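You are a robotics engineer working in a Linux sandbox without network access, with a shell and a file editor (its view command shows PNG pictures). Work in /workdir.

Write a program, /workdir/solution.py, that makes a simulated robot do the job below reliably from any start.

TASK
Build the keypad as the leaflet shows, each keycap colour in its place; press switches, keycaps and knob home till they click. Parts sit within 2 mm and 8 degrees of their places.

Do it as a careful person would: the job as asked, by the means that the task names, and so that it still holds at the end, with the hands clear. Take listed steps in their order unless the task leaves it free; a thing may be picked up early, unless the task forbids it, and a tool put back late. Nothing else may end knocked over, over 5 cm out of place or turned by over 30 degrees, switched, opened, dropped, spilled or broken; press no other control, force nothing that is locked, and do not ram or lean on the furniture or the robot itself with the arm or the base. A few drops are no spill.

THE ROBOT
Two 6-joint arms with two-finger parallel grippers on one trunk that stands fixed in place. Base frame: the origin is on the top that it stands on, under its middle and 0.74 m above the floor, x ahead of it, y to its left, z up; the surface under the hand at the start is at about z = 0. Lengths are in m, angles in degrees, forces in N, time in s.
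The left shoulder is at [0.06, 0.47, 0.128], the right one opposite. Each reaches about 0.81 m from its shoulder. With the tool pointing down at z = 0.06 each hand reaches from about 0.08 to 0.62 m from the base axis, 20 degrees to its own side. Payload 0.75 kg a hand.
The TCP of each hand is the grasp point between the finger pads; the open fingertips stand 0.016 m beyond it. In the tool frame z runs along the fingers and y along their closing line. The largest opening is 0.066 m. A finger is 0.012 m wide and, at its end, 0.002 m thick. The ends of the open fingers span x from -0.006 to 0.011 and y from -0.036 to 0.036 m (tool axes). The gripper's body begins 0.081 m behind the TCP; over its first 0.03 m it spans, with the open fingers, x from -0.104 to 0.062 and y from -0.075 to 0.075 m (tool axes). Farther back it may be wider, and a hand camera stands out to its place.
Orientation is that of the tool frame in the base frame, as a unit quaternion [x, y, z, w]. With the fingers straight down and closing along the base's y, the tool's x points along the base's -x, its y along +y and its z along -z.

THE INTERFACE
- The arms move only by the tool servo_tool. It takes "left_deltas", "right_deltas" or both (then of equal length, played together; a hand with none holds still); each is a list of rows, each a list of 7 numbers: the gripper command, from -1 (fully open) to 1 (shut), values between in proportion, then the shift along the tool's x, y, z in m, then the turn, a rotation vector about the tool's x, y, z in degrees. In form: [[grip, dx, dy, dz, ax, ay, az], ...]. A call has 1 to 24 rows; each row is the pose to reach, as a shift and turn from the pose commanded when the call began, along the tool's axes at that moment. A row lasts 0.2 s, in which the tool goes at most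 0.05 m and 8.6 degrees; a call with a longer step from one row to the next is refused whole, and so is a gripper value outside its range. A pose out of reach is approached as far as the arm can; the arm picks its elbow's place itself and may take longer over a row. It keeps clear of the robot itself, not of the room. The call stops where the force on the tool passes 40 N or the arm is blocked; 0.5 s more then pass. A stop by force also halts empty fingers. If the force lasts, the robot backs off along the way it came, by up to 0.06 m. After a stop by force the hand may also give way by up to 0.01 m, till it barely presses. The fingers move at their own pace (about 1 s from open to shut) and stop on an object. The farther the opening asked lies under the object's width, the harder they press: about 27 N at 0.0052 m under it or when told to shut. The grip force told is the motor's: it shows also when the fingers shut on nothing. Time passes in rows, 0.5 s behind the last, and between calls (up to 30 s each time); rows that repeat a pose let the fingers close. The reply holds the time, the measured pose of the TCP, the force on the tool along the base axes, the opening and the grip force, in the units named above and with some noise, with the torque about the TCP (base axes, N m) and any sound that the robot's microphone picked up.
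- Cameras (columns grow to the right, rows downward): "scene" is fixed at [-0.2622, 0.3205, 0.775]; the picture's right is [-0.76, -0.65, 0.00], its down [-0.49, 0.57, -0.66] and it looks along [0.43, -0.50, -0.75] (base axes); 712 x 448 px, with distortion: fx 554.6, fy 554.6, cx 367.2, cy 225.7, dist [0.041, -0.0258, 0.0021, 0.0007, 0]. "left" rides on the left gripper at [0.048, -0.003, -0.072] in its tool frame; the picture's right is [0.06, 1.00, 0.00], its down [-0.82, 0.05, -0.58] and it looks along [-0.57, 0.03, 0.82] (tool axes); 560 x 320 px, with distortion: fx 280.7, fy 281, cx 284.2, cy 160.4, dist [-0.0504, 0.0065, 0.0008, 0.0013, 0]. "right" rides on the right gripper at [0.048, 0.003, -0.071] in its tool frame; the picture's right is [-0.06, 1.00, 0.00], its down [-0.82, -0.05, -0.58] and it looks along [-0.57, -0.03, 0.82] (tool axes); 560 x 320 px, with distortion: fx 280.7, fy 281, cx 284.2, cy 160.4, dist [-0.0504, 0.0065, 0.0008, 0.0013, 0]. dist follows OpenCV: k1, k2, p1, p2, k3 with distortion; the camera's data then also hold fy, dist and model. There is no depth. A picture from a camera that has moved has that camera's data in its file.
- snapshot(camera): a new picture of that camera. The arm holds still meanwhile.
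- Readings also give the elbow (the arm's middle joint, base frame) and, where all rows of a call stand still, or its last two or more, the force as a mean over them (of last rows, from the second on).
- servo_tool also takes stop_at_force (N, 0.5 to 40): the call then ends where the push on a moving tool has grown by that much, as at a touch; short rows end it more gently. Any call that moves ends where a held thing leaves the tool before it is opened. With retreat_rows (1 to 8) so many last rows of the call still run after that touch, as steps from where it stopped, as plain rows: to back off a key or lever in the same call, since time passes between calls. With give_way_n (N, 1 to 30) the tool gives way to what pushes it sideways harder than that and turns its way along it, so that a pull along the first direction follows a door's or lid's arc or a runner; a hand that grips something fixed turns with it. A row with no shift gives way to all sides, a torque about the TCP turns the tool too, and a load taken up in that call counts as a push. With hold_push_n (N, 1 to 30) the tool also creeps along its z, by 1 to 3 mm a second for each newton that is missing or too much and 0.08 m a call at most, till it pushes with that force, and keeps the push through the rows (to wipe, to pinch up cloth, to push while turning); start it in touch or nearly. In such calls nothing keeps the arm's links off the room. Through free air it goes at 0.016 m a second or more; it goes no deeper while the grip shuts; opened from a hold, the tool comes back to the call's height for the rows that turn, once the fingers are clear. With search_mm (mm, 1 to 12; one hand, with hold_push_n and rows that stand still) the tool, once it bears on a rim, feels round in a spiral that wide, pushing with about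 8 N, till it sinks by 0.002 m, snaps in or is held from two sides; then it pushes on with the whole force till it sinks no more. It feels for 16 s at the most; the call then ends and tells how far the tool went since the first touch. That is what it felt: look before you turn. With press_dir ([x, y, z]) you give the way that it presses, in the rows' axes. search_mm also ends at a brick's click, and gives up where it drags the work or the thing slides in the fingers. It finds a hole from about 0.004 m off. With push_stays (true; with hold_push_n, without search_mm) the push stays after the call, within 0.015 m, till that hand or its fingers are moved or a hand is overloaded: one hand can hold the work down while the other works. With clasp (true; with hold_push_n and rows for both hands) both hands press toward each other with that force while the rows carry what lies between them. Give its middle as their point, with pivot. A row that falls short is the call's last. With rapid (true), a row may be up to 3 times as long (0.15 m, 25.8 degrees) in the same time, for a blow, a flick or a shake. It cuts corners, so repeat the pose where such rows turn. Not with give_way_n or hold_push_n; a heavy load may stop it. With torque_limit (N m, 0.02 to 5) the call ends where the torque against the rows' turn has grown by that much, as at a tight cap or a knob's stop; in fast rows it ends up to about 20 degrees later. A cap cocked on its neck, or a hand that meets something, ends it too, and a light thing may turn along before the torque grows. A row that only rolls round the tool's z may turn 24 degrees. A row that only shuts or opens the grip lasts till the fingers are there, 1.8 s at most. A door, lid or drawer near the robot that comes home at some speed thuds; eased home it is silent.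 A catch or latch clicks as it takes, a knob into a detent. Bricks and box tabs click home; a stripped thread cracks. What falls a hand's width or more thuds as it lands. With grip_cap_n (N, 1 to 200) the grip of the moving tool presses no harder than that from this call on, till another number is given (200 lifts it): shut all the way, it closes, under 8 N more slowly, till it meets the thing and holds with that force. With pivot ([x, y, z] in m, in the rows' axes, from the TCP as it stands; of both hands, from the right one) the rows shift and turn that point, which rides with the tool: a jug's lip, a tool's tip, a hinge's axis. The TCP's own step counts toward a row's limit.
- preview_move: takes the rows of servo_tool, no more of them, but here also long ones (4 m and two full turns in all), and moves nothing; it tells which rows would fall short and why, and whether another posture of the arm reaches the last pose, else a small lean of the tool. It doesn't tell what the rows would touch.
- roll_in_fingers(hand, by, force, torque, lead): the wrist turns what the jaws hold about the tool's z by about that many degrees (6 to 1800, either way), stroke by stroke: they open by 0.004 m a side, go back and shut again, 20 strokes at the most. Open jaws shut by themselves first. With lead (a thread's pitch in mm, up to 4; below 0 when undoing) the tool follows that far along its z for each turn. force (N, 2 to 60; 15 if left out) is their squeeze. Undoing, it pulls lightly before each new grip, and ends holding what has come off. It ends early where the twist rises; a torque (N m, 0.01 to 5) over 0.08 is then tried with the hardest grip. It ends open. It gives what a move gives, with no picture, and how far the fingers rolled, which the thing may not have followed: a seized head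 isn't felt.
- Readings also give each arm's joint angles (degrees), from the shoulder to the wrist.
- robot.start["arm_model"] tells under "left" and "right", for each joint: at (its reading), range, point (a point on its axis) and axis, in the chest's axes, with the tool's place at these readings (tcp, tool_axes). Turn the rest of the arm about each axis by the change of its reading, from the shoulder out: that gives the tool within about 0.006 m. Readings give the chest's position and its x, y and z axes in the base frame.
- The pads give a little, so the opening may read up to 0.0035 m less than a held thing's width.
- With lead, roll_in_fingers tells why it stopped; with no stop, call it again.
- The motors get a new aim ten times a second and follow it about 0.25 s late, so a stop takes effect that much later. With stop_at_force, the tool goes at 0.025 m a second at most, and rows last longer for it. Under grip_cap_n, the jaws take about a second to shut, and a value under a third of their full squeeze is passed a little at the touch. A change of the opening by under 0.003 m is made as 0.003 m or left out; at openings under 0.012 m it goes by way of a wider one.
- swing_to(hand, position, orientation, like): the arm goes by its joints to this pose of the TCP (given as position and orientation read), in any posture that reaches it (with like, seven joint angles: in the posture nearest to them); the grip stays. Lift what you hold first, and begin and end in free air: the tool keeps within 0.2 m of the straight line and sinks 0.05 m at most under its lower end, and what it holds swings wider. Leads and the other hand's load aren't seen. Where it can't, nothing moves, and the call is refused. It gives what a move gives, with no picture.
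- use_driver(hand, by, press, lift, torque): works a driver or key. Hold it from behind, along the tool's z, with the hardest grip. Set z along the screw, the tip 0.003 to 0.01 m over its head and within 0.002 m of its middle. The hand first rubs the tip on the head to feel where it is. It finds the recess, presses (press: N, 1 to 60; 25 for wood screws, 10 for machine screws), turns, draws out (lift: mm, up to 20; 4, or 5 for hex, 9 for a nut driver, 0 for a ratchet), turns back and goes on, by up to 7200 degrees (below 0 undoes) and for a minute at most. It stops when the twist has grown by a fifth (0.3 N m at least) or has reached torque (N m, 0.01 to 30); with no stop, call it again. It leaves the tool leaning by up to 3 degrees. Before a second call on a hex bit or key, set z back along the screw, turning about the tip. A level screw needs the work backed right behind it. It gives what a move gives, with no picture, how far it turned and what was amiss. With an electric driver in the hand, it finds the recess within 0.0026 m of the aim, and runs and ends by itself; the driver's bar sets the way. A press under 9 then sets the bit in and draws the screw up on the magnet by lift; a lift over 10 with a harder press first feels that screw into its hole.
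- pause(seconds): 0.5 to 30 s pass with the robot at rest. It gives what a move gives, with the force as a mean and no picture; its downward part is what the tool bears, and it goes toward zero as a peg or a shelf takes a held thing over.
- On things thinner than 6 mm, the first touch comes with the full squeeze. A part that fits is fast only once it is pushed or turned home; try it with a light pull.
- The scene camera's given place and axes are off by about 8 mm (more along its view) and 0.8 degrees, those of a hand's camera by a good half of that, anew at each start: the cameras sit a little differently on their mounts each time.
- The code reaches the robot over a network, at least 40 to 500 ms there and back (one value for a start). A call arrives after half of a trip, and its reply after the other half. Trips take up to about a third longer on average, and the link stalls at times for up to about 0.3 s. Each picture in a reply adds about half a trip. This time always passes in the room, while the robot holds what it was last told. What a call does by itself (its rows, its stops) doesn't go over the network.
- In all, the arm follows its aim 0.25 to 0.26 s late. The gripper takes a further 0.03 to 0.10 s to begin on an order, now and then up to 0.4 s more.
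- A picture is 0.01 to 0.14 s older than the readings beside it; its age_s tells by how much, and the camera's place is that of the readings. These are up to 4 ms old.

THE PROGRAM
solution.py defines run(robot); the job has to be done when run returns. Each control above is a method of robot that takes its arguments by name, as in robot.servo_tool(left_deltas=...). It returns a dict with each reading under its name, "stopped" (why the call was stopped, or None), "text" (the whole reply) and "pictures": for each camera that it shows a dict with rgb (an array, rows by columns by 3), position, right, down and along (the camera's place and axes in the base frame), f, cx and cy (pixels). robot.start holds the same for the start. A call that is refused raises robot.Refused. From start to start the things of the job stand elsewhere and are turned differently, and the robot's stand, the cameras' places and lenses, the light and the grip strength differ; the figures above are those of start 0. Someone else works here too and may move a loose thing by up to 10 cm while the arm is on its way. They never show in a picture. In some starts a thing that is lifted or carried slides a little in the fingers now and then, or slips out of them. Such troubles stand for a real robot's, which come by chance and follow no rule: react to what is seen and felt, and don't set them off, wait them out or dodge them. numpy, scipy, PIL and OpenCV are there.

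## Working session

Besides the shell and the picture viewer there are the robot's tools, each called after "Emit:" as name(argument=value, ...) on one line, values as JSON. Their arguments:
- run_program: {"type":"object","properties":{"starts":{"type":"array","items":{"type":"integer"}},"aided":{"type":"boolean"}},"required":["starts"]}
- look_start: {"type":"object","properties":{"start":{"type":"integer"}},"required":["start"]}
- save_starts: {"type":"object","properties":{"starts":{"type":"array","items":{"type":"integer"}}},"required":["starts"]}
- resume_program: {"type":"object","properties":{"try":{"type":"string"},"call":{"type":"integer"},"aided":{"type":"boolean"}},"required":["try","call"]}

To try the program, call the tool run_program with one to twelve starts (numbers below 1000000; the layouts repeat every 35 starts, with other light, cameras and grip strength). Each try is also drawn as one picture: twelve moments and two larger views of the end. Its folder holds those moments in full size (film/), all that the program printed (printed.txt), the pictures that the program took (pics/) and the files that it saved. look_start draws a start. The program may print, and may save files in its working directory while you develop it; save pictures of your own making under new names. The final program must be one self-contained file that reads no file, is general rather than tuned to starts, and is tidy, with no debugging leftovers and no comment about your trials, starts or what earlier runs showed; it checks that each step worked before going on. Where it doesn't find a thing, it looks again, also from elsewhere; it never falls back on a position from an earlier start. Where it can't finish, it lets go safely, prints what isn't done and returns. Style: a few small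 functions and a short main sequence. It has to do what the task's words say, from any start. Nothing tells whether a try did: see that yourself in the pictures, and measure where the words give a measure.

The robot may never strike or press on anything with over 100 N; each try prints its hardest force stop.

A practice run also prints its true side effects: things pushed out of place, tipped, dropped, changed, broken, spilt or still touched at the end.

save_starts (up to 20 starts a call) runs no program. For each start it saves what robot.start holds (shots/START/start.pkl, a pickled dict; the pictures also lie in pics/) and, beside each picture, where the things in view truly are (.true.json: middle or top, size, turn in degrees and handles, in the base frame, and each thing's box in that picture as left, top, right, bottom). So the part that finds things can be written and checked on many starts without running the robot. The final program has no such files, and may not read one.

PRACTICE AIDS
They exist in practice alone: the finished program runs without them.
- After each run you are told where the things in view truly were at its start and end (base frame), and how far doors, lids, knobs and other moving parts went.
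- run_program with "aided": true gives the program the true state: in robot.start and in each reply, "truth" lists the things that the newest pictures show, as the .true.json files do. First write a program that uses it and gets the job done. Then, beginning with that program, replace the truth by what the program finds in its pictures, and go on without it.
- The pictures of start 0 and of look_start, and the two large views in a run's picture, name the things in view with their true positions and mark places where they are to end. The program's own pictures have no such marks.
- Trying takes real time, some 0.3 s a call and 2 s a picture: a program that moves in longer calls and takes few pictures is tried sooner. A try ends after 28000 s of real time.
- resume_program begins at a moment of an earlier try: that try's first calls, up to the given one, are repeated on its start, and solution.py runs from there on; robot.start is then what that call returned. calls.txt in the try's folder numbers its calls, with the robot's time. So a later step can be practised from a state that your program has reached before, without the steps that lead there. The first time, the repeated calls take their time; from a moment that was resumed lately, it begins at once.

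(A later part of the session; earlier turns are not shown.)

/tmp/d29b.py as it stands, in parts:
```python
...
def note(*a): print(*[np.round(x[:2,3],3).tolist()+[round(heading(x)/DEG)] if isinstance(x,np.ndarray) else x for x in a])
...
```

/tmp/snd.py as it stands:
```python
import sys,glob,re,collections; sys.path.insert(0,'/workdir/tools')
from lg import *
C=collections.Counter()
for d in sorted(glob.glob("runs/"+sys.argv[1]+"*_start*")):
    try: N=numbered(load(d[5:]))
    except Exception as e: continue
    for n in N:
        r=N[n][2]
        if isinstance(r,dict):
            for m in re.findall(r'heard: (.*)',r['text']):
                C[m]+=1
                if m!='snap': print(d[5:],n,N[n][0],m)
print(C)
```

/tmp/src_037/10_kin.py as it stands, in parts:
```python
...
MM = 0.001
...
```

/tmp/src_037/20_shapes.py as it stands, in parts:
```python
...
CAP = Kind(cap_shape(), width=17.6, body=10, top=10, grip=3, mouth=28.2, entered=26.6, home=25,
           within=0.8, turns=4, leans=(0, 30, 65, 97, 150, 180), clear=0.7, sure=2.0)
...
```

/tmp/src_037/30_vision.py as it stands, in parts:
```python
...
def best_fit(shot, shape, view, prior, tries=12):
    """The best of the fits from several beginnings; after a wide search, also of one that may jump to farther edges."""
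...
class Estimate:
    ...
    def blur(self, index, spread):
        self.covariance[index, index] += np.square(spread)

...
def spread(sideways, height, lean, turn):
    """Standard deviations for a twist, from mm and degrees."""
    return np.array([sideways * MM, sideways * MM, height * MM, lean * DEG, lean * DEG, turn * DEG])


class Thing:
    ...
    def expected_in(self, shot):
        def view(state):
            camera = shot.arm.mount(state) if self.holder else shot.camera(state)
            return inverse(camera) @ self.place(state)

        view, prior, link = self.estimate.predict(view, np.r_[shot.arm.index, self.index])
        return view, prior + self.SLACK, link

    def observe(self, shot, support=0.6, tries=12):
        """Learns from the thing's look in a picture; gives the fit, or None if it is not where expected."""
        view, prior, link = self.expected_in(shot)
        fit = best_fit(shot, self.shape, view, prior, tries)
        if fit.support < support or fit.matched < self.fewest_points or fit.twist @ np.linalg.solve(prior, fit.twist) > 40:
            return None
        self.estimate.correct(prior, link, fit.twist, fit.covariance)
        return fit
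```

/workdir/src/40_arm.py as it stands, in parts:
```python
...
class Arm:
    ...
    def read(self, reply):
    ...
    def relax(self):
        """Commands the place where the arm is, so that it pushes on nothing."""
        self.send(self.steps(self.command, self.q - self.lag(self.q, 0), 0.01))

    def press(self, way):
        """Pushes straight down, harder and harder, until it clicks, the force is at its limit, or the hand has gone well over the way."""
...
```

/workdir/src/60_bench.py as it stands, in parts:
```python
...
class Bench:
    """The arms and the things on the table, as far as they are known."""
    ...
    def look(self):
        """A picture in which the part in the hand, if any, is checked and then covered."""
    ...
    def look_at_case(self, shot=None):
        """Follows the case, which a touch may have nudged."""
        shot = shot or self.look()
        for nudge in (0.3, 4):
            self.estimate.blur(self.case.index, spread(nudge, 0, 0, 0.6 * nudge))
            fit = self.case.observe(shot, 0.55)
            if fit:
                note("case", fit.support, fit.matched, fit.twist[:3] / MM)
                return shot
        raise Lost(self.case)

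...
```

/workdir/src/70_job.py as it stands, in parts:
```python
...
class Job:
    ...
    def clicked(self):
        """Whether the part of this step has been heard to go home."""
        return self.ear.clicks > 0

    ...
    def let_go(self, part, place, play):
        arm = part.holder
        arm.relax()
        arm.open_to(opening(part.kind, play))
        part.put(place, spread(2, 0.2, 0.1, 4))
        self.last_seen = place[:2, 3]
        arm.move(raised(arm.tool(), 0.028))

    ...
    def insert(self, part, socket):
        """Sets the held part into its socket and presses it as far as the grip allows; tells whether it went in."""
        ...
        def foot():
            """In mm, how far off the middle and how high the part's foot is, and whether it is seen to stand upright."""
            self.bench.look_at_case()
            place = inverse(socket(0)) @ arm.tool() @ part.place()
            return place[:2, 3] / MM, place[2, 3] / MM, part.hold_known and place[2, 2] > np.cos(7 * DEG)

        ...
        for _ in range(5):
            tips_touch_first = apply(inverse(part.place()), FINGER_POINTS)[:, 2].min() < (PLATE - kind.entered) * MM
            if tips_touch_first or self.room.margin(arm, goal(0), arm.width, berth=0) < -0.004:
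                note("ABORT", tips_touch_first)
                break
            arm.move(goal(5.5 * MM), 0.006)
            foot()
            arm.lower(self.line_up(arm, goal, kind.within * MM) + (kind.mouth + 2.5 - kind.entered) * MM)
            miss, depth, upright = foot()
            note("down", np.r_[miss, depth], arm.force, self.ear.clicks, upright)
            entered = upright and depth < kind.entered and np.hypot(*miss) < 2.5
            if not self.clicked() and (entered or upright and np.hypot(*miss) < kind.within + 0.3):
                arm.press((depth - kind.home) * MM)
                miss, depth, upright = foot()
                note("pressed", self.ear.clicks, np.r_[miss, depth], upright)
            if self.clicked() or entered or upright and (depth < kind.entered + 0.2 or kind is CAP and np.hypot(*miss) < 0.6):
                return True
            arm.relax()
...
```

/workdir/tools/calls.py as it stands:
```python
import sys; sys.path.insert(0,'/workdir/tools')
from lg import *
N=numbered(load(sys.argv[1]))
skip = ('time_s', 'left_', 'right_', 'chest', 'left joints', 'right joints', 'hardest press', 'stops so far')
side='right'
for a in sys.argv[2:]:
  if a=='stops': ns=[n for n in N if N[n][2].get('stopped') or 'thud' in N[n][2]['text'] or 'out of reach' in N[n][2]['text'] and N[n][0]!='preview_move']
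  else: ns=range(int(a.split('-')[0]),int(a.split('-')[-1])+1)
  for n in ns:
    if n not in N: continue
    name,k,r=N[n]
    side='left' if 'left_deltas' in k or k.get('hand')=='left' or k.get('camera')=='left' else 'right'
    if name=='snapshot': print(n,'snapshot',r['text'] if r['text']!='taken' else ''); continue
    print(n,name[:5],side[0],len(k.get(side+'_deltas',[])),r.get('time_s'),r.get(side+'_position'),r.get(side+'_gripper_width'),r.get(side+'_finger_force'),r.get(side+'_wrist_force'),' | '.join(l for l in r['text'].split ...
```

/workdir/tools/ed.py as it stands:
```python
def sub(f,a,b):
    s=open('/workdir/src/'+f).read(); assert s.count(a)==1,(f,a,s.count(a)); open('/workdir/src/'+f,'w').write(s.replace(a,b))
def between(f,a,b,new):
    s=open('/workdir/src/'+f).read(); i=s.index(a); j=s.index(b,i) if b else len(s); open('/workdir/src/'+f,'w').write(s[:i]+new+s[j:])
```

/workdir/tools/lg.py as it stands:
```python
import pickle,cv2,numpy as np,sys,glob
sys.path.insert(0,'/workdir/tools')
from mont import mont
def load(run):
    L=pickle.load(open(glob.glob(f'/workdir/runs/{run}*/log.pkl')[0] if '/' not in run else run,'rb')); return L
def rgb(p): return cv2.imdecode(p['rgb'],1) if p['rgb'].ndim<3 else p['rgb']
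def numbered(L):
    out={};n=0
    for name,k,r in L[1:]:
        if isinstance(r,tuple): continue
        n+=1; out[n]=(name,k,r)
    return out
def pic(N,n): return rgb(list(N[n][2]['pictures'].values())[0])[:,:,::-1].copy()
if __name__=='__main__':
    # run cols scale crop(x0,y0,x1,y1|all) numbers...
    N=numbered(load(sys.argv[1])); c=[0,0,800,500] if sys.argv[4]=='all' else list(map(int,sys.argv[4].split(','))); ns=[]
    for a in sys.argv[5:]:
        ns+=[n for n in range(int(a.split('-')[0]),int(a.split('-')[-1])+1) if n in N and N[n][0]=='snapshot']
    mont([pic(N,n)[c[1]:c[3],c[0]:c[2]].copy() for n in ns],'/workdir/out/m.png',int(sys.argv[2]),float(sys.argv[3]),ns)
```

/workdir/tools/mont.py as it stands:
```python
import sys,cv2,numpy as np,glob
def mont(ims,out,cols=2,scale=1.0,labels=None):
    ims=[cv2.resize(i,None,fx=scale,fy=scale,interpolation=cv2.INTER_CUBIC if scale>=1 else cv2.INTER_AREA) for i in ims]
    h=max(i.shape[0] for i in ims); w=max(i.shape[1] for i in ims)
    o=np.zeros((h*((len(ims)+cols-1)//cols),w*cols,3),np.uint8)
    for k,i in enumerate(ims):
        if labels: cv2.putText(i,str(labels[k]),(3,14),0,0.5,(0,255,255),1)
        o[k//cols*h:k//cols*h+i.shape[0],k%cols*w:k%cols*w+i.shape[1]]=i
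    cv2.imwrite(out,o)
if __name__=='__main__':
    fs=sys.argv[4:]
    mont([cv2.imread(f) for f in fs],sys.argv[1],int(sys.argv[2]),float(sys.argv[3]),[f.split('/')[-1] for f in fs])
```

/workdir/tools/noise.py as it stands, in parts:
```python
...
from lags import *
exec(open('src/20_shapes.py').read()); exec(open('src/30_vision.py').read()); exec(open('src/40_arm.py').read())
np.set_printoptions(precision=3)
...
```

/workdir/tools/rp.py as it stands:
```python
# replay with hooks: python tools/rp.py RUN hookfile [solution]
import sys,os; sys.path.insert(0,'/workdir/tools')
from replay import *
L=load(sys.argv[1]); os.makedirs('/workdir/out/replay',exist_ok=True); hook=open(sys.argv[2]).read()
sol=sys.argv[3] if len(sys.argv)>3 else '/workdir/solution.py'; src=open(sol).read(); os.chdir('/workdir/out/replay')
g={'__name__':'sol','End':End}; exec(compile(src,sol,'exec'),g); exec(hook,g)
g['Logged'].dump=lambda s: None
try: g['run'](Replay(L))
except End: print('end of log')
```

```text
..................................................................................................................................................................................................................................................................................................................................................................................................................................................................................................................................................................................................................................................................................................................................................................................................................................................................................................................................................................................................................................................................................................................................................................................................................................................................................................................................................................................................................................................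.................................................................................................................................................................................................................................................................................................................................................................................................................................................................................................................................................................................................................................................................................................................................................................................................................................................................................................................................................................................................................................................................................................................................................

start 86: the program ran to its end; ended at 1200 s after 939 calls; force stops 0; side effects: none; picture: runs/040_start86/film.png
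truly, at the start (base frame, m): keypad case middle [0.372, -0.15, 0.016], turned 142.0 degrees; key switch middle [0.417, 0.016, 0.008], turned -17.0 degrees; red keycap middle [0.445, -0.426, 0.005], turned 85.0 degrees; key switch middle [0.149, 0.041, 0.008], turned 75.0 degrees; yellow keycap middle [0.27, -0.361, 0.005], turned 135.0 degrees; key switch middle [0.268, -0.089, 0.008], turned -9.0 degrees; green keycap middle [0.201, -0.407, 0.005], turned 81.0 degrees; key switch middle [0.281, -0.004, 0.008], turned -132.0 degrees; blue keycap middle [0.425, -0.251, 0.005], turned 140.0 degrees; key switch middle [0.342, 0.002, 0.008], turned 17.0 degrees; white keycap middle [0.268, -0.316, 0.005], turned 33.0 degrees; key switch middle [0.187, -0.11, 0.008], turned -97.0 degrees; purple keycap middle [0.286, -0.465, 0.005], turned 160.0 degrees; volume knob middle [0.36, -0.338, 0.008], turned -139.0 degrees; gold cover plate middle [0.423, 0.46, 0.014], turned -88.0 degrees; cover rest middle [0.423, 0.46, 0.006], turned -90.0 degrees
truly, at the end (base frame, m): keypad case middle [0.37, -0.152, 0.016], turned 140.0 degrees; key switch middle [0.418, -0.167, 0.021], turned -40.0 degrees; red keycap middle [0.392, -0.197, 0.03], turned 49.0 degrees; yellow keycap middle [0.373, -0.181, 0.03], turned 49.0 degrees; green keycap middle [0.354, -0.165, 0.03], turned 50.0 degrees; key switch middle [0.392, -0.197, 0.021], turned -130.0 degrees; blue keycap middle [0.418, -0.167, 0.03], turned 139.0 degrees; white keycap middle [0.399, -0.15, 0.03], turned -41.0 degrees; key switch middle [0.373, -0.181, 0.021], turned 139.0 degrees; purple keycap middle [0.38, -0.134, 0.03], turned -40.0 degrees; volume knob middle [0.344, -0.117, 0.029], turned -120.0 degrees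; clock base middle [0.303, 0.46, 0.024], turned -90.0 degrees; gold cover plate middle [0.423, 0.46, 0.014], turned -88.0 degrees; cover rest middle [0.423, 0.46, 0.006], turned -90.0 degrees; black sleeve middle [0.388, 0.285, 0.01], turned 90.0 degrees; digit tube middle [0.359, 0.639, 0.039], turned -118.0 degrees
................................................................................................................................................................................................................................................................................................................................................................................................................................................................................................................................................................................................................................................................................................................................................................................................................................................................................................................................................................................................................................................................................................................................................................................................................................................................................................................................................................................................................................................................................................................................................................................................................................................................................................................................................................................................................................................................................................................................................................................................................................................................................................................................................................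...................................................................................................................................................................................................................................................................................................................................................................................................................................

start 87: the program ran to its end; ended at 745 s after 543 calls; force stops 0; side effects: none; picture: runs/040_start87/film.png
truly, at the start (base frame, m): keypad case middle [0.25, -0.077, 0.016], turned 120.0 degrees; key switch middle [0.279, 0.056, 0.008], turned -176.0 degrees; red keycap middle [0.116, 0.016, 0.005], turned 9.0 degrees; key switch middle [0.131, -0.166, 0.008], turned -140.0 degrees; yellow keycap middle [0.179, -0.422, 0.005], turned -80.0 degrees; key switch middle [0.126, -0.21, 0.008], turned 78.0 degrees; green keycap middle [0.186, -0.293, 0.005], turned -165.0 degrees; key switch middle [0.15, 0.076, 0.008], turned -152.0 degrees; blue keycap middle [0.267, -0.299, 0.005], turned -125.0 degrees; key switch middle [0.306, -0.246, 0.008], turned -86.0 degrees; white keycap middle [0.063, -0.26, 0.005], turned -159.0 degrees; key switch middle [0.386, -0.149, 0.008], turned 123.0 degrees; purple keycap middle [0.379, 0.039, 0.005], turned 15.0 degrees; volume knob middle [0.186, -0.188, 0.008], turned -62.0 degrees; clock leaflet middle [0.567, 0.51, 0.133], turned -90.0 degrees; gold cover plate middle [0.373, 0.51, 0.014], turned -88.0 degrees
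truly, at the end (base frame, m): keypad case middle [0.249, -0.078, 0.016], turned 118.0 degrees; red keycap middle [0.253, -0.128, 0.03], turned 120.0 degrees; key switch middle [0.23, -0.084, 0.021], turned -151.0 degrees; yellow keycap middle [0.241, -0.106, 0.03], turned 28.0 degrees; key switch middle [0.241, -0.106, 0.021], turned 119.0 degrees; green keycap middle [0.23, -0.084, 0.03], turned -62.0 degrees; blue keycap middle [0.288, -0.109, 0.03], turned -152.0 degrees; key switch middle [0.288, -0.109, 0.021], turned -62.0 degrees; white keycap middle [0.277, -0.087, 0.03], turned -61.0 degrees; purple keycap middle [0.265, -0.065, 0.03], turned -62.0 degrees; volume knob middle [0.238, -0.036, 0.029], turned -63.0 degrees; black sleeve middle [0.338, 0.335, 0.01], turned 90.0 degrees; brass thumb nut middle [0.395, 0.33, 0.007], turned -90.0 degrees; black sleeve middle [0.338, 0.28, 0.01], turned 90.0 degrees; brass thumb nut middle [0.395, 0.27, 0.007], turned -90.0 degrees; clock leaflet middle [0.567, 0.51, 0.133], turned -90.0 degrees
....................................................................................................................................................................................................................................................................................................................................................................................................................................................................................................................................................................................................................................................................................................................................................................................................................................................................................................................................................................................................................................................................................................................................................................................................................................................................................................................................................................................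...............................................................................................................................................................................................................................................................................................................................................................................................................................................................................................................................................................................................................................................................................................................................................................................................................................................................................................................................................................................................................................................................................................................................................................................................................

start 88: the program ran to its end; ended at 1281 s after 748 calls; force stops 0; side effects: none; picture: runs/040_start88/film.png
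truly, at the start (base frame, m): keypad case middle [0.301, -0.055, 0.016], turned 99.0 degrees; key switch middle [0.283, -0.219, 0.008], turned 15.0 degrees; red keycap middle [0.197, -0.108, 0.005], turned 4.0 degrees; key switch middle [0.167, 0.128, 0.008], turned 123.0 degrees; yellow keycap middle [0.327, 0.095, 0.005], turned -130.0 degrees; key switch middle [0.278, 0.112, 0.008], turned 59.0 degrees; green keycap middle [0.434, -0.029, 0.005], turned 31.0 degrees; key switch middle [0.346, -0.346, 0.008], turned 119.0 degrees; blue keycap middle [0.433, -0.432, 0.005], turned -169.0 degrees; key switch middle [0.248, -0.241, 0.008], turned -13.0 degrees; white keycap middle [0.358, -0.263, 0.005], turned 28.0 degrees; key switch middle [0.209, 0.173, 0.008], turned 64.0 degrees; purple keycap middle [0.238, -0.35, 0.005], turned -140.0 degrees; volume knob middle [0.187, -0.176, 0.008], turned -39.0 degrees; blue timer module middle [0.333, 0.26, 0.006], turned -82.0 degrees; red power module middle [0.273, 0.26, 0.008], turned -96.0 degrees
truly, at the end (base frame, m): keypad case middle [0.301, -0.055, 0.016], turned 99.0 degrees; key switch middle [0.285, -0.079, 0.021], turned 99.0 degrees; red keycap middle [0.289, -0.103, 0.03], turned 9.0 degrees; key switch middle [0.328, -0.097, 0.021], turned -171.0 degrees; yellow keycap middle [0.285, -0.079, 0.03], turned 99.0 degrees; key switch middle [0.324, -0.072, 0.021], turned -81.0 degrees; green keycap middle [0.281, -0.054, 0.03], turned -81.0 degrees; key switch middle [0.281, -0.054, 0.021], turned -81.0 degrees; blue keycap middle [0.328, -0.097, 0.03], turned -171.0 degrees; key switch middle [0.289, -0.103, 0.021], turned 9.0 degrees; white keycap middle [0.324, -0.072, 0.03], turned 100.0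 degrees; key switch middle [0.32, -0.048, 0.021], turned -170.0 degrees; purple keycap middle [0.32, -0.048, 0.03], turned -80.0 degrees; volume knob middle [0.304, -0.012, 0.029], turned -49.0 degrees; clock base middle [0.303, 0.51, 0.024], turned -90.0 degrees; round buzzer middle [0.333, 0.335, 0.006], turned -90.0 degrees
......................................................................................................................................................................................................................................................................................................................................................................................................................................................................................................................................................................................................................................................................................................................................................................................................................................................................................................................................................................................................................................................................................................................................................................................................................................................................................................................................................................................................................................................................................................................................................................................................................................................................................................................................................................................................................................................................................................................................................................................................................................................................................................................................................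.............................................................................................................................................................................................................................................................................................................................................................................................................................................
```

```bash
cd /workdir; python tools/sum.py 040; for s in 70 83; do python tools/calls.py 040_start$s stops | cut -c1-260; done; python /tmp/snd.py 040; grep -c "SEATED.* 1$" runs/040*/printed.txt | tr '\n' ' '
```

```text
040_start70  oooo+++++++++++++ <64 swiL0ooooo''''''dp=1 <129 swiL-8''''dp=1 <160 swiL-8'''d=1 <187 swi0>' <208 swiL-15'''''''dp=1 <249 swi-35''d''dp'''T=1 <303 swi-29'''''dp=1 <338 red-29'''dp=1 <374 yel-35>' <393 yelL0'''dp=1 <432 gre-22>' <453 greL-15'''dp=1 <484 bluL-22''dp=1 <511 whi0>' <532 whiL-15''''''dp=1 <569 purL-15''dp=1 <596 kno-29''d'dsp'''T=1
040_start71  oooo+++++++++++++ <71 swi0''''dp=1 <101 swi0'' LOST(switch@121)Se RESCUE(switch right@141)'SS+ <178 swi-8'''dp=1 <213 swi0''dp=1 <240 swi-22'''d=1 <265 swi-29''''dp=1 <295 swi-35''dp=1 <323 red0'''dp=1 <352 yel-15'''dp=1 <380 gre0''dp=1 <407 blu0''dp=1 <433 whi-8'''dp=1 <471 pur-8'''dp=1 <500 kno0''dsp''T=1
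040_start74  oooo+++++++++++++ <71 swi0 LOST(switch@77)eee RESCUE(switch right@125)'+ <148 swi0' SLIPPED(switch [@158)+ <164 swi-8''''dp=1 <195 swi-8'''''d'''dp=1 <252 swi0''''dp=1 <283 swi0'''''''dp=1 <320 swi0'''dp=1 <349 swiL-15ooooo'''''''d''d'''''d'd'''dp=1 <453 red0'''dp=1 <485 yel0''dp=1 <512 gre0''dp=1 <539 blu0''dp=1 <566 whi0'''dp=1 <594 pur0''dp=1 <621 kno0''''sd''''sd'sd'''ds? LOST(case@683) SLIPPED(knob [@685)oooS=1
040_start76  oooo+++++++++++++ <71 swi-15''''''d'd''dp'T=1 <134 swi-8'''''d'''''dp=1 <184 swi-8''''d''''d=1 <224 swiL-8ooooo''d'''dp=1 <292 swi-15'''dp=1 <338 swi-15'''dp=1 <369 red-15'''''dp=1 <405 yel-8'''d'dp=1 <445 gre0''d'dp=1 <484 blu-22'''d'''dsp ABORT(False@525) <526 blu-8>SS <556 bluL-8' LOST(blue keycap@576)+ <591 bluL-22'''''dp=1 <632 whi-29'''d'dp=1 <670 pur-22'''dsp'T'''''U <730 pur-15>SS <753 purL-8''''dsp=1 <794 kno-8' SLIPPED(knob [@807)+ <813 kno-8'''dsps''''sd'dp'T=1
040_start78  oooo+++++++++++++ <71 swi0' SLIPPED(switch [@86)SSeee RESCUE(switch right@164)'+ <187 swi-8' SLIPPED(switch [283.21@200)SSeeeee RESCUE(switch left@313)ooooo''+ <371 swi8'''dp=1 <403 swi0''''d=1 <430 swi0''d=1 <453 swi0'''''' SLIPPED(switch [@480)S=1 <501 swi0''dp=1 <527 swi0''''''dp=1 <561 red0''dp=1 <588 yel0' SLIPPED(yellow keycap@606)S=1 <627 gre0'''dp=1 <663 blu-15''dp=1 <690 whi0''dp=1 <718 pur-15''dp=1 <745 kno0'''sd'dsp'T=1
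040_start80  oooo+++++++++++++ <73 swi0'''dp=1 <102 swi0'''dp=1 <130 swi0''d=1 <153 swi-15''d'dp=1 <186 swi-8''d'dp=1 <234 swi0''''dp=1 <264 red0''''dp=1 <296 yel0''dp=1 <324 gre0''dp=1 <351 blu0''dp=1 <378 whi0''dp=1 <405 pur0'''dp=1 <434 kno-8'''d'dsp=1
040_start82  oooo+++++++++++++ <72 swi0''''dp=1 <104 swi0''d=1 <127 swi0''dp=1 <154 swi-8'''' LOST(case@185)ooo <197 swi-7 LOST(case@202)ooo <214 swi-6>SS <230 swi0''d LOST(case@260) SLIPPED(switch [@262)oooS=1 <288 swi-22'''''dp=1 <327 swi29''''dp=1 <358 red0''dp=1 <386 yel0''dp=1 <412 gre0'''dp=1 <441 blu0''dp=1 <467 whi-8''dp=1 <493 pur0's'''dp=1 <523 kno0'''sd'dsp''T=1
040_start83  oooo+++++++++++++ <72 swi0''dp=1 <99 swi0'''dp=1 <127 swi0'' SLIPPED(None [291.11@138) <138 swi0' SLIPPED(switch [@153)SS+ <166 swi-8'''d'''dp=1 <218 swi-8''dp=1 <250 swi-29''''dp=1 <284 swi-35''''dp''T=1 <328 red0''dp=1 <357 yel0''dp=1 <386 gre0''dp=1 <424 blu-8''dp=1 <461 whi-8''''dp=1 <502 pur0''''dp=1 <535 kno0''dp'T=1
040_start85  oooo+++++++++++++ <71 swi0'''''dp=1 <104 swi0''dp=1 <131 swi0'''dp=1 <159 swi0''d''d'dp=1 <202 swi-8''dp=1 <228 swi-35''dp=1 <255 red0'''dp=1 <284 yel0''dp=1 <311 gre0''dp=1 <338 blu0''dp=1 <365 whi0'''dp=1 <393 pur0''dp=1 <419 kno-15''''dp=1
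040_start86  ooxooooo+++++++++++++ <72 swi0''d=1 <95 swi0 LOST(switch@101)+ <105 swi0'''dp=1 <133 swi-15''dp=1 <159 swi0' LOST(case@175)ooo <194 swi0' LOST(case@204)ooo <223 swi0>SS <253 swi-8' SLIPPED(switch [270.55@263)+ <269 swi-8'' LOST(case@296)ooo <315 swi-8 LOST(case@321)ooo <340 swi-9>SS <370 swi-15' LOST(case@392)ooo <404 swi-13 LOST(case@410)ooo <429 swi-13>SS <459 swi8'' LOST(case@480)xoxoxxxxoooo <525 swi8'' LOST(case@536)ooo <555 swi8>SS <591 swi-22' LOST(case@607)ooo <619 swi-22''d'd'dp=1 <661 swi0''dp=1 <694 swi0''dp=1 <720 red0'''dp=1 <748 yel0''dp=1 <782 gre0 BLOCKED(@788) <797 gre-8'''dp=1 <827 blu0''dp=1 <854 whi0'''dp=1 <882 pur0''dp=1 <910 kno0''dp=1
040_start87  oooo+++++++++++++ <71 swi0''dp=1 <98 swi-8''dp=1 <124 swi-8''dp=1 <150 swi0''d LOST(case@174) SLIPPED(switch [@176)oooS=1 <202 swi-8''dp=1 <228 swiL-8ooooo''dp=1 <285 redL-22''''d''d'dp=1 <347 yel-15''dp=1 <383 gre0'''dp=1 <411 blu0'''dp=1 <439 whi-22''dp=1 <469 pur-8''dp=1 <496 kno0'''dsp''T=1
040_start88  oooo+++++++++++++ <71 swi0''dp=1 <97 swi0' SLIPPED(switch [287.27@110)SSeeee+ <201 swi-8'''dp=1 <230 swi0''dp=1 <256 swi-15'''dsp'T'''''U <318 swi-11>sSS <341 swi0'''dp=1 <369 swi-22'''''''ds?p'''''dsp'T=1 <446 swiL-8ooooo''''''d'''d''dp=1 <532 red0''dp=1 <562 yel-15''''dp=1 <593 gre-8''''dp=1 <623 blu0''dp=1 <650 whi0''dp=1 <677 pur0''dp=1 <704 kno0'''dsp'T=1
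284 servo r 6 418.9 [0.2234, 0.1865, 0.0372] 0.0147 24.5 [-3.1, -12.7, -1.3] stopped in row 6 (right hand): the force on the tool passed its limit at 40 N (the readings are from after the stop); the commanded pose is now the measured one
646 servo r 6 940.2 [0.1706, 0.1536, 0.0514] 0.0 20.0 [1.3, 9.5, 18.6] right hand out of reach, approached as far as the arm can: row 4 (row 4: the arm would meet the robot's body; short by 0.004 m and 1.0 degrees) | heard: snap
647 servo r 3 941.4 [0.1737, 0.1472, 0.0363] 0.0 19.9 [4.4, 23.4, 7.8] right hand out of reach, approached as far as the arm can: row 3 (row 3: the arm would meet the robot's body; short by 0.005 m and 0.0 degrees)
648 servo r 3 942.6 [0.1734, 0.146, 0.0364] 0.0 19.6 [2.0, 8.4, 0.2] right hand out of reach, approached as far as the arm can: row 3 (row 3: the arm would meet the robot's body; short by 0.006 m and 1.0 degrees)
649 servo r 5 943.5 [0.1732, 0.1436, 0.0371] 0.0 20.1 [1.3, 1.3, -7.2] right hand out of reach, approached as far as the arm can: row 1 (row 1: the arm would meet the robot's body; short by 0.013 m and 1.0 degrees)
651 servo r 5 945.5 [0.1724, 0.1454, 0.0456] 0.032 0.0 [3.6, 17.9, -3.7] right hand out of reach, approached as far as the arm can: row 1 (row 1: the arm would meet the robot's body; short by 0.02 m and 2.0 degrees)
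138 servo r 1 201.2 [0.2975, 0.0393, 0.0273] 0.0032 7.5 [4.6, 11.0, 2.3] stopped in row 1 (right hand): the held thing left the tool; the commanded pose is now the measured one
153 servo r 24 221.5 [0.2739, -0.2533, 0.0725] 0.0 26.4 [-0.2, -1.0, 0.5] stopped in row 19 (right hand): the held thing left the tool; the commanded pose is now the measured one
313 servo r 3 425.7 [0.2198, -0.3416, 0.0318] 0.0145 29.4 [-2.5, -1.0, 2.0] stopped in row 3 (right hand): the force on the tool passed its limit at 46 N (the readings are from after the stop); the commanded pose is now the measured one
040_start76 465 servo_tool pop
Counter({'snap': 157, 'pop': 1})
runs/040_start70/printed.txt:13 runs/040_start71/printed.txt:13 runs/040_start74/printed.txt:13 runs/040_start76/printed.txt:13 runs/040_start78/printed.txt:13 runs/040_start80/printed.txt:13 runs/040_start82/printed.txt:13 runs/040_start83/printed.txt:13 runs/040_start85/printed.txt:13 runs/040_start86/printed.txt:13 runs/040_start87/printed.txt:13 runs/040_start88/printed.txt:13 
```

```bash
cd /workdir; python - <<'E'
import sys; sys.path.insert(0,'tools')
from lg import *
ims=[];lab=[]
for run,ns in (('040_start86',[175,204,296,392,480,607]),('040_start82',[185,202,260]),('040_start87',[174]),('040_start74',[683]),('037_start60',[])):
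    N=numbered(load(run))
    for n in ns: ims.append(pic(N,n)); lab.append(f'{run[-2:]}:{n}')
mont(ims,'/workdir/out/m.png',3,1.0,lab)
E
grep -B4 "LOST case" runs/040_start86/printed.txt | cut -c1-130 | head -50
```

```text
 170  235.7 hold 0.85 [-0.44 -0.02 -0.15] rpy [-0.05 -0.01 -0.15] 13.90
 173  238.6 hold 0.86 [-0.43 -0.02 -0.36] rpy [-0.06  0.1  -0.07] 13.90
 173  238.6 case 0.72 58 [ 0.34 -0.35  0.41]
 175  240.8 hold 0.94 [-0.55 -0.02 -0.34] rpy [-0.06  0.38  0.  ] 13.30
 175  240.8 LOST case
--
 200  273.6 hold 0.93 [-0.58  0.02 -0.37] rpy [-0.02  0.69 -0.04] 13.30
 200  273.6 case 0.79 45 [-0.19  0.06  0.12]
 202  277.0 line [-0.24  0.07 -0.55]
 204  279.6 hold 0.87 [-0.6   0.02 -0.28] rpy [-0.03  0.7   0.  ] 13.30
 204  279.6 LOST case
--
 292  392.8 hold 0.92 [0.86 0.01 0.59] rpy [ 0.06 -0.26 -0.46] 14.50
 292  392.8 case 0.82 46 [-0.41  0.1   0.24]
 294  396.1 line [-0.25  0.28  0.26]
 296  398.8 hold 0.93 [0.9  0.01 0.5 ] rpy [ 0.07 -0.29 -0.53] 14.50
 296  398.8 LOST case
--
 315  419.6 PLAN switch right -8.41 1.90 None None
 319  426.9 hold 0.96 [0.81 0.07 0.66] rpy [-0.01 -0.71 -0.49] 15.10
 319  426.9 case 0.80 45 [-0.78  0.18  0.19]
 321  429.1 hold 0.98 [0.87 0.08 0.64] rpy [-0.01 -1.   -0.5 ] 14.50
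 321  429.1 LOST case
--
 384  505.6 line [ 0.01 -0.73 -0.99]
 386  508.7 grasp [-0.55  0.15  0.35] rpy [ 0.15 -0.15 -0.13] 15.10
 388  510.1 hold 0.88 [0.34 0.11 0.22] rpy [-0.01  0.02  0.06] 15.10
 392  517.2 hold 0.99 [ 0.39  0.1  -0.18] rpy [-0.01  0.44  0.11] 15.00
 392  517.2 LOST case
--
 404  530.8 PLAN switch right -13.76 1.89 None None
 408  538.1 hold 0.95 [ 0.33  0.09 -0.61] rpy [-0.01  1.34  0.04] 15.00
 408  538.1 case 0.86 54 [-0.88  1.19 -0.61]
 410  540.2 hold 0.96 [ 0.29  0.1  -0.57] rpy [-0.01  1.49 -0.03] 14.30
 410  540.2 LOST case
--
 476  621.1 hold 0.92 [-0.29  0.06 -0.78] rpy [-0.09  0.08  0.04] 13.30
 476  621.1 case 0.85 53 [-0.29  0.15  0.25]
 478  624.9 line [-0.47 -0.19  0.06]
 480  627.5 hold 0.90 [-0.27  0.06 -0.95] rpy [-0.11  0.31  0.04] 13.30
 480  627.5 LOST case
--
 530  686.4 case 0.94 49 [-0.48  0.25  0.59]
 532  689.7 line [ 0.46 -1.06 -0.09]
 534  693.0 line [-0.33  0.19 -1.09]
 536  695.6 hold 0.88 [-0.41  0.14 -0.62] rpy [-0.08  0.63  0.07] 13.30
 536  695.6 LOST case
--
 602  775.3 hold 0.96 [ 0.02  0.03 -0.54] rpy [-0.    0.02  0.79] 14.30
 605  778.9 hold 1.00 [ 0.06  0.02 -0.94] rpy [-0.   -0.05  0.85] 14.30
```

View /workdir/out/m.png

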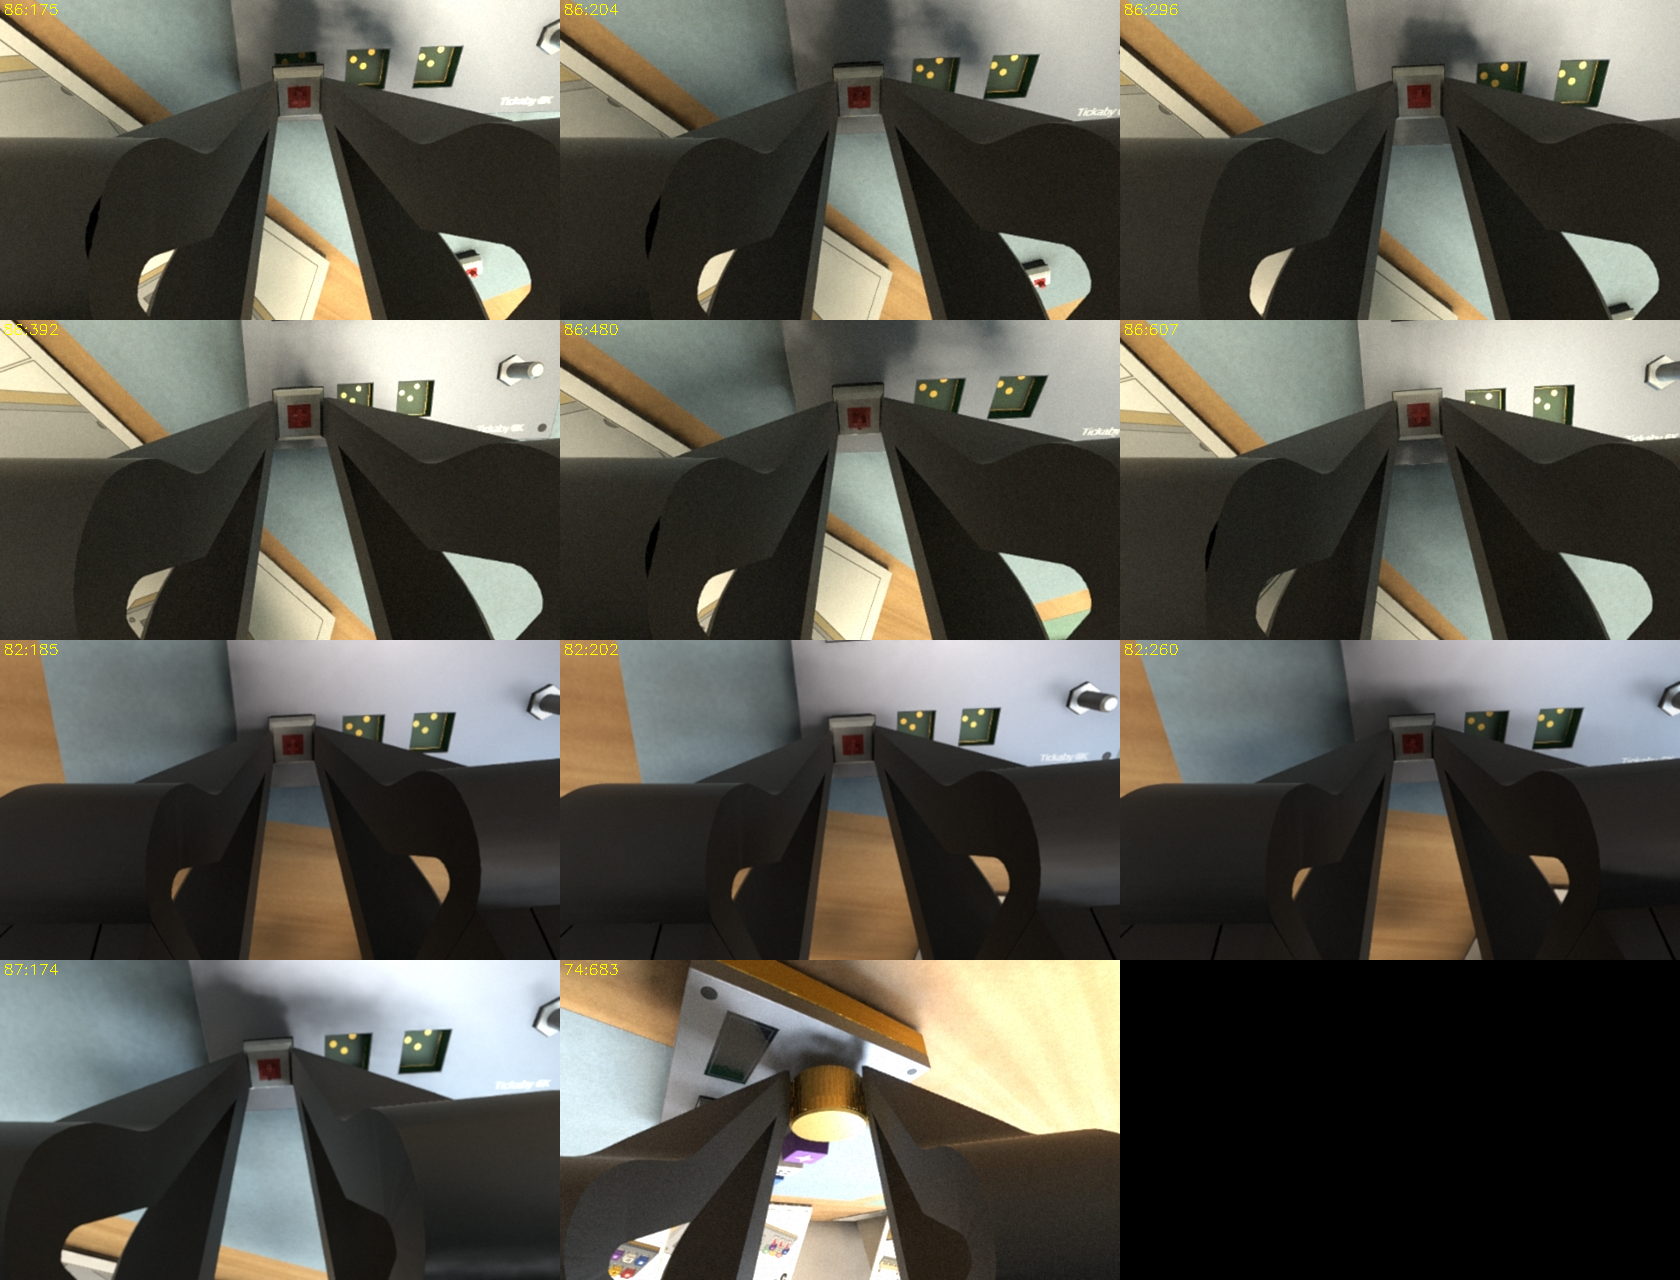

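```bash
cd /workdir; cat > /tmp/h.py <<'E'
_l=Bench.look_at_case
def look_at_case(self,shot=None):
    shot=shot or self.look(); cov=self.estimate.covariance.copy()
    self.estimate.blur(self.case.index, spread(0.3, 0, 0, 0.18))
    view,prior,link=self.case.expected_in(shot); fit=best_fit(shot,self.case.shape,view,prior,12); self.estimate.covariance=cov
    if fit.matched<45 or fit.support<0.55: note('FEW',fit.support,fit.matched,fit.twist[:3]/MM,np.sqrt(fit.covariance.diagonal()[:3])/MM)
    return _l(self,shot)
Bench.look_at_case=look_at_case
E
(python tools/rp.py 040_start86 /tmp/h.py | grep "FEW\|out of step" > /tmp/a.txt &  python tools/rp.py 040_start82 /tmp/h.py | grep "FEW\|out of step" > /tmp/b.txt; wait); cat /tmp/a.txt /tmp/b.txt | head -30; awk '$1>=621' runs/040_start74/printed.txt | cut -c1-130 | grep -v "^\.\.\.\|line\|study"
```

```text
 175  240.8 FEW 0.69 40 [-0.17 -0.05  0.37] [0.06 0.08 0.14]
 200  273.6 FEW 0.77 44 [-0.17  0.03  0.09] [0.06 0.09 0.15]
 204  279.6 FEW 0.80 35 [-0.36  0.39 -0.19] [0.06 0.1  0.13]
 296  398.8 FEW 0.88 35 [-0.06  0.01  0.3 ] [0.05 0.08 0.13]
 321  429.1 FEW 0.78 39 [-0.36 -0.17  0.22] [0.06 0.09 0.15]
 392  517.2 FEW 0.80 37 [-0.69  0.34 -0.14] [0.07 0.1  0.19]
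 410  540.2 FEW 0.84 36 [-0.3  -0.03  0.21] [0.06 0.09 0.16]
 480  627.5 FEW 0.84 37 [-0.21  0.47 -0.14] [0.05 0.09 0.12]
 536  695.6 FEW 0.93 42 [-0.08  0.16  0.18] [0.05 0.09 0.12]
 607  780.8 FEW 0.83 35 [0.14 0.12 0.2 ] [0.07 0.1  0.17]
 185  268.1 FEW 0.86 36 [0.01 0.31 0.06] [0.06 0.09 0.15]
 202  293.0 FEW 0.88 43 [-0.09 -0.14  0.08] [0.07 0.1  0.17]
 260  376.2 FEW 0.93 43 [-0.06 -0.    0.14] [0.06 0.09 0.13]
 621  906.5 first 1
 621  906.5 SEATED purple keycap 1
 621  906.5 PLAN knob right 0.00 0.29 None 0.00
 624  911.3 confirm 0.67 [-0.04  0.69 -0.41] knob
 626  913.5 confirm 0.81 [-0.12 -0.27 -0.44] knob
 630  920.0 grasp [ 0.18  1.26 -1.99] rpy [ 0.09 -0.28 -0.06] 25.60
 632  921.5 hold 0.79 [-0.77 -0.07  0.53] rpy [0.06 0.31 0.  ] 25.60
 635  926.1 hold 0.88 [-0.61 -0.08  0.13] rpy [ 0.1   0.25 -0.  ] 25.60
 635  926.1 case 0.87 183 [-0.33 -0.59  0.25]
 637  928.3 hold 0.93 [-0.57 -0.07  0.02] rpy [0.14 0.21 0.  ] 25.10
 637  928.3 case 0.82 173 [-0.1  -0.08 -0.25]
 645  941.7 SLID 0.98 [-1.8  -0.13  0.39] rpy [-0.19  8.68  0.02]
 645  941.7 hold 0.98 [-1.8  -0.13  0.39] rpy [-0.19  8.68  0.02] 25.10
 645  941.7 case 0.84 176 [-0.17 -0.13  0.29]
 645  941.7 down [-0.65  0.21 28.04] [-1.4 -0.7  8.7] 0 False
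 648  945.4 hold 1.00 [-1.69 -0.12  0.37] rpy [-0.16  8.32  0.07] 25.10
 648  945.4 case 0.89 182 [ 0.34  0.01 -0.05]
 658  962.7 SLID 0.90 [-2.4   0.11  0.88] rpy [ 0.03 11.04  0.13]
 658  962.7 hold 0.90 [-2.4   0.11  0.88] rpy [ 0.03 11.04  0.13] 25.10
 658  962.7 case 0.82 163 [-0.01  0.16  0.1 ]
 658  962.7 down [-0.67  0.12 29.04] [-1.6  0.8  5.9] 0 False
 661  966.5 hold 0.97 [-2.23  0.1   0.74] rpy [-0.02 10.91 -0.73] 24.90
 661  966.5 case 0.76 155 [ 0.08  0.05 -0.01]
 665  973.1 SLID 0.98 [-2.5   0.12  0.51] rpy [ 0.55 14.11  0.3 ]
 665  973.1 hold 0.98 [-2.5   0.12  0.51] rpy [ 0.55 14.11  0.3 ] 24.90
 665  973.1 case 0.79 150 [0.05 0.17 0.04]
 665  973.1 down [ 0.84 -0.2  30.57] [-0.4  0.1  9.4] 0 False
 668  976.9 hold 0.80 [-2.33  0.11  0.25] rpy [ 0.34 14.34 -1.68] 24.90
 668  976.9 case 0.74 213 [ 0.41 -0.07  0.09]
 676  990.5 hold 0.68 [-2.21  0.09  0.12] rpy [ 0.4  14.18 -1.12] 24.90
 676  990.5 case 0.84 207 [-0.15  0.   -0.39]
 676  990.5 down [ 0.09 -0.15 26.69] [4.3 2.9 0.6] 0 True
 677  993.0   push 8 [ 1.5 10.1  6.6] True
 678  994.5   push 13 [ 4.3 10.3  6.6] True
 679  996.2   push 18 [ 4.   6.2 14.4] True
 680  997.7   push 23 [ 6.2 13.7 15.3] True
 681  999.2   push 28 [ 5.1 13.1 12.9] True
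 683 1000.7 SLID None [0. 0. 0.] rpy [0. 0. 0.]
 683 1000.7 hold None [0. 0. 0.] rpy [0. 0. 0.] 24.30
 683 1000.7 LOST case
 685 1004.4 SLIPPED knob [ 211.   -156.75   81.95] rpy [ 175.86   24.71 -146.84]
 690 1010.9 spot case 457 [ 240.41 -148.99    0.  ] rpy [   0.      0.   -166.74]
 709 1035.4 case 0.87 349 [-0.37  0.68 -0.35]
 709 1035.4 SOCKET (np.float64(0.82), np.int64(52), 'knob', array([-0.06, -0.02, -6.06, -0.47, -0.32,  0.  ])) (np.float64(0.79), 
 712 1043.1 first 1
 712 1043.1 SEATED knob 1
```

```bash
cd /workdir; cat > /tmp/e.py <<'E'
exec(open('tools/ed.py').read())
f='30_vision.py'
sub(f,"def observe(self, shot, support=0.6, tries=12):","def observe(self, shot, support=0.6, tries=12, fewest=None):")
sub(f,"        if fit.support < support or fit.matched < self.fewest_points or fit.twist @ np.linalg.solve(prior, fit.twist) > 40:\n",
"""        surprise = fit.twist @ np.linalg.solve(prior, fit.twist)
        if fit.support < support or fit.matched < (fewest or self.fewest_points) or surprise > 40:
""")
f='60_bench.py'
sub(f,"        for nudge in (0.3, 4):\n","        for nudge, fewest in ((0.3, 25), (4, 40)):\n")
sub(f,"fit = self.case.observe(shot, 0.55)","fit = self.case.observe(shot, 0.55, fewest=fewest)")
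f='70_job.py'
between(f,'''            miss, depth, upright = foot()
            note("down"''','''            arm.relax()
            aim =''','''            if self.clicked():
                return True
            miss, depth, upright = foot()
            note("down", np.r_[miss, depth], arm.force, self.ear.clicks, upright)
            entered = upright and depth < kind.entered and np.hypot(*miss) < 2.5
            if entered or upright and np.hypot(*miss) < kind.within + 0.3:
                arm.press((depth - kind.home) * MM)
                note("pressed", self.ear.clicks)
                if self.clicked():
                    return True
                miss, depth, upright = foot()
                note("after", np.r_[miss, depth], upright)
            if entered or upright and (depth < kind.entered + 0.2 or kind is CAP and np.hypot(*miss) < 0.6):
                return True
''')
E
python /tmp/e.py; tools/build.sh tools/common.py
```

```text
2033 solution.py
```

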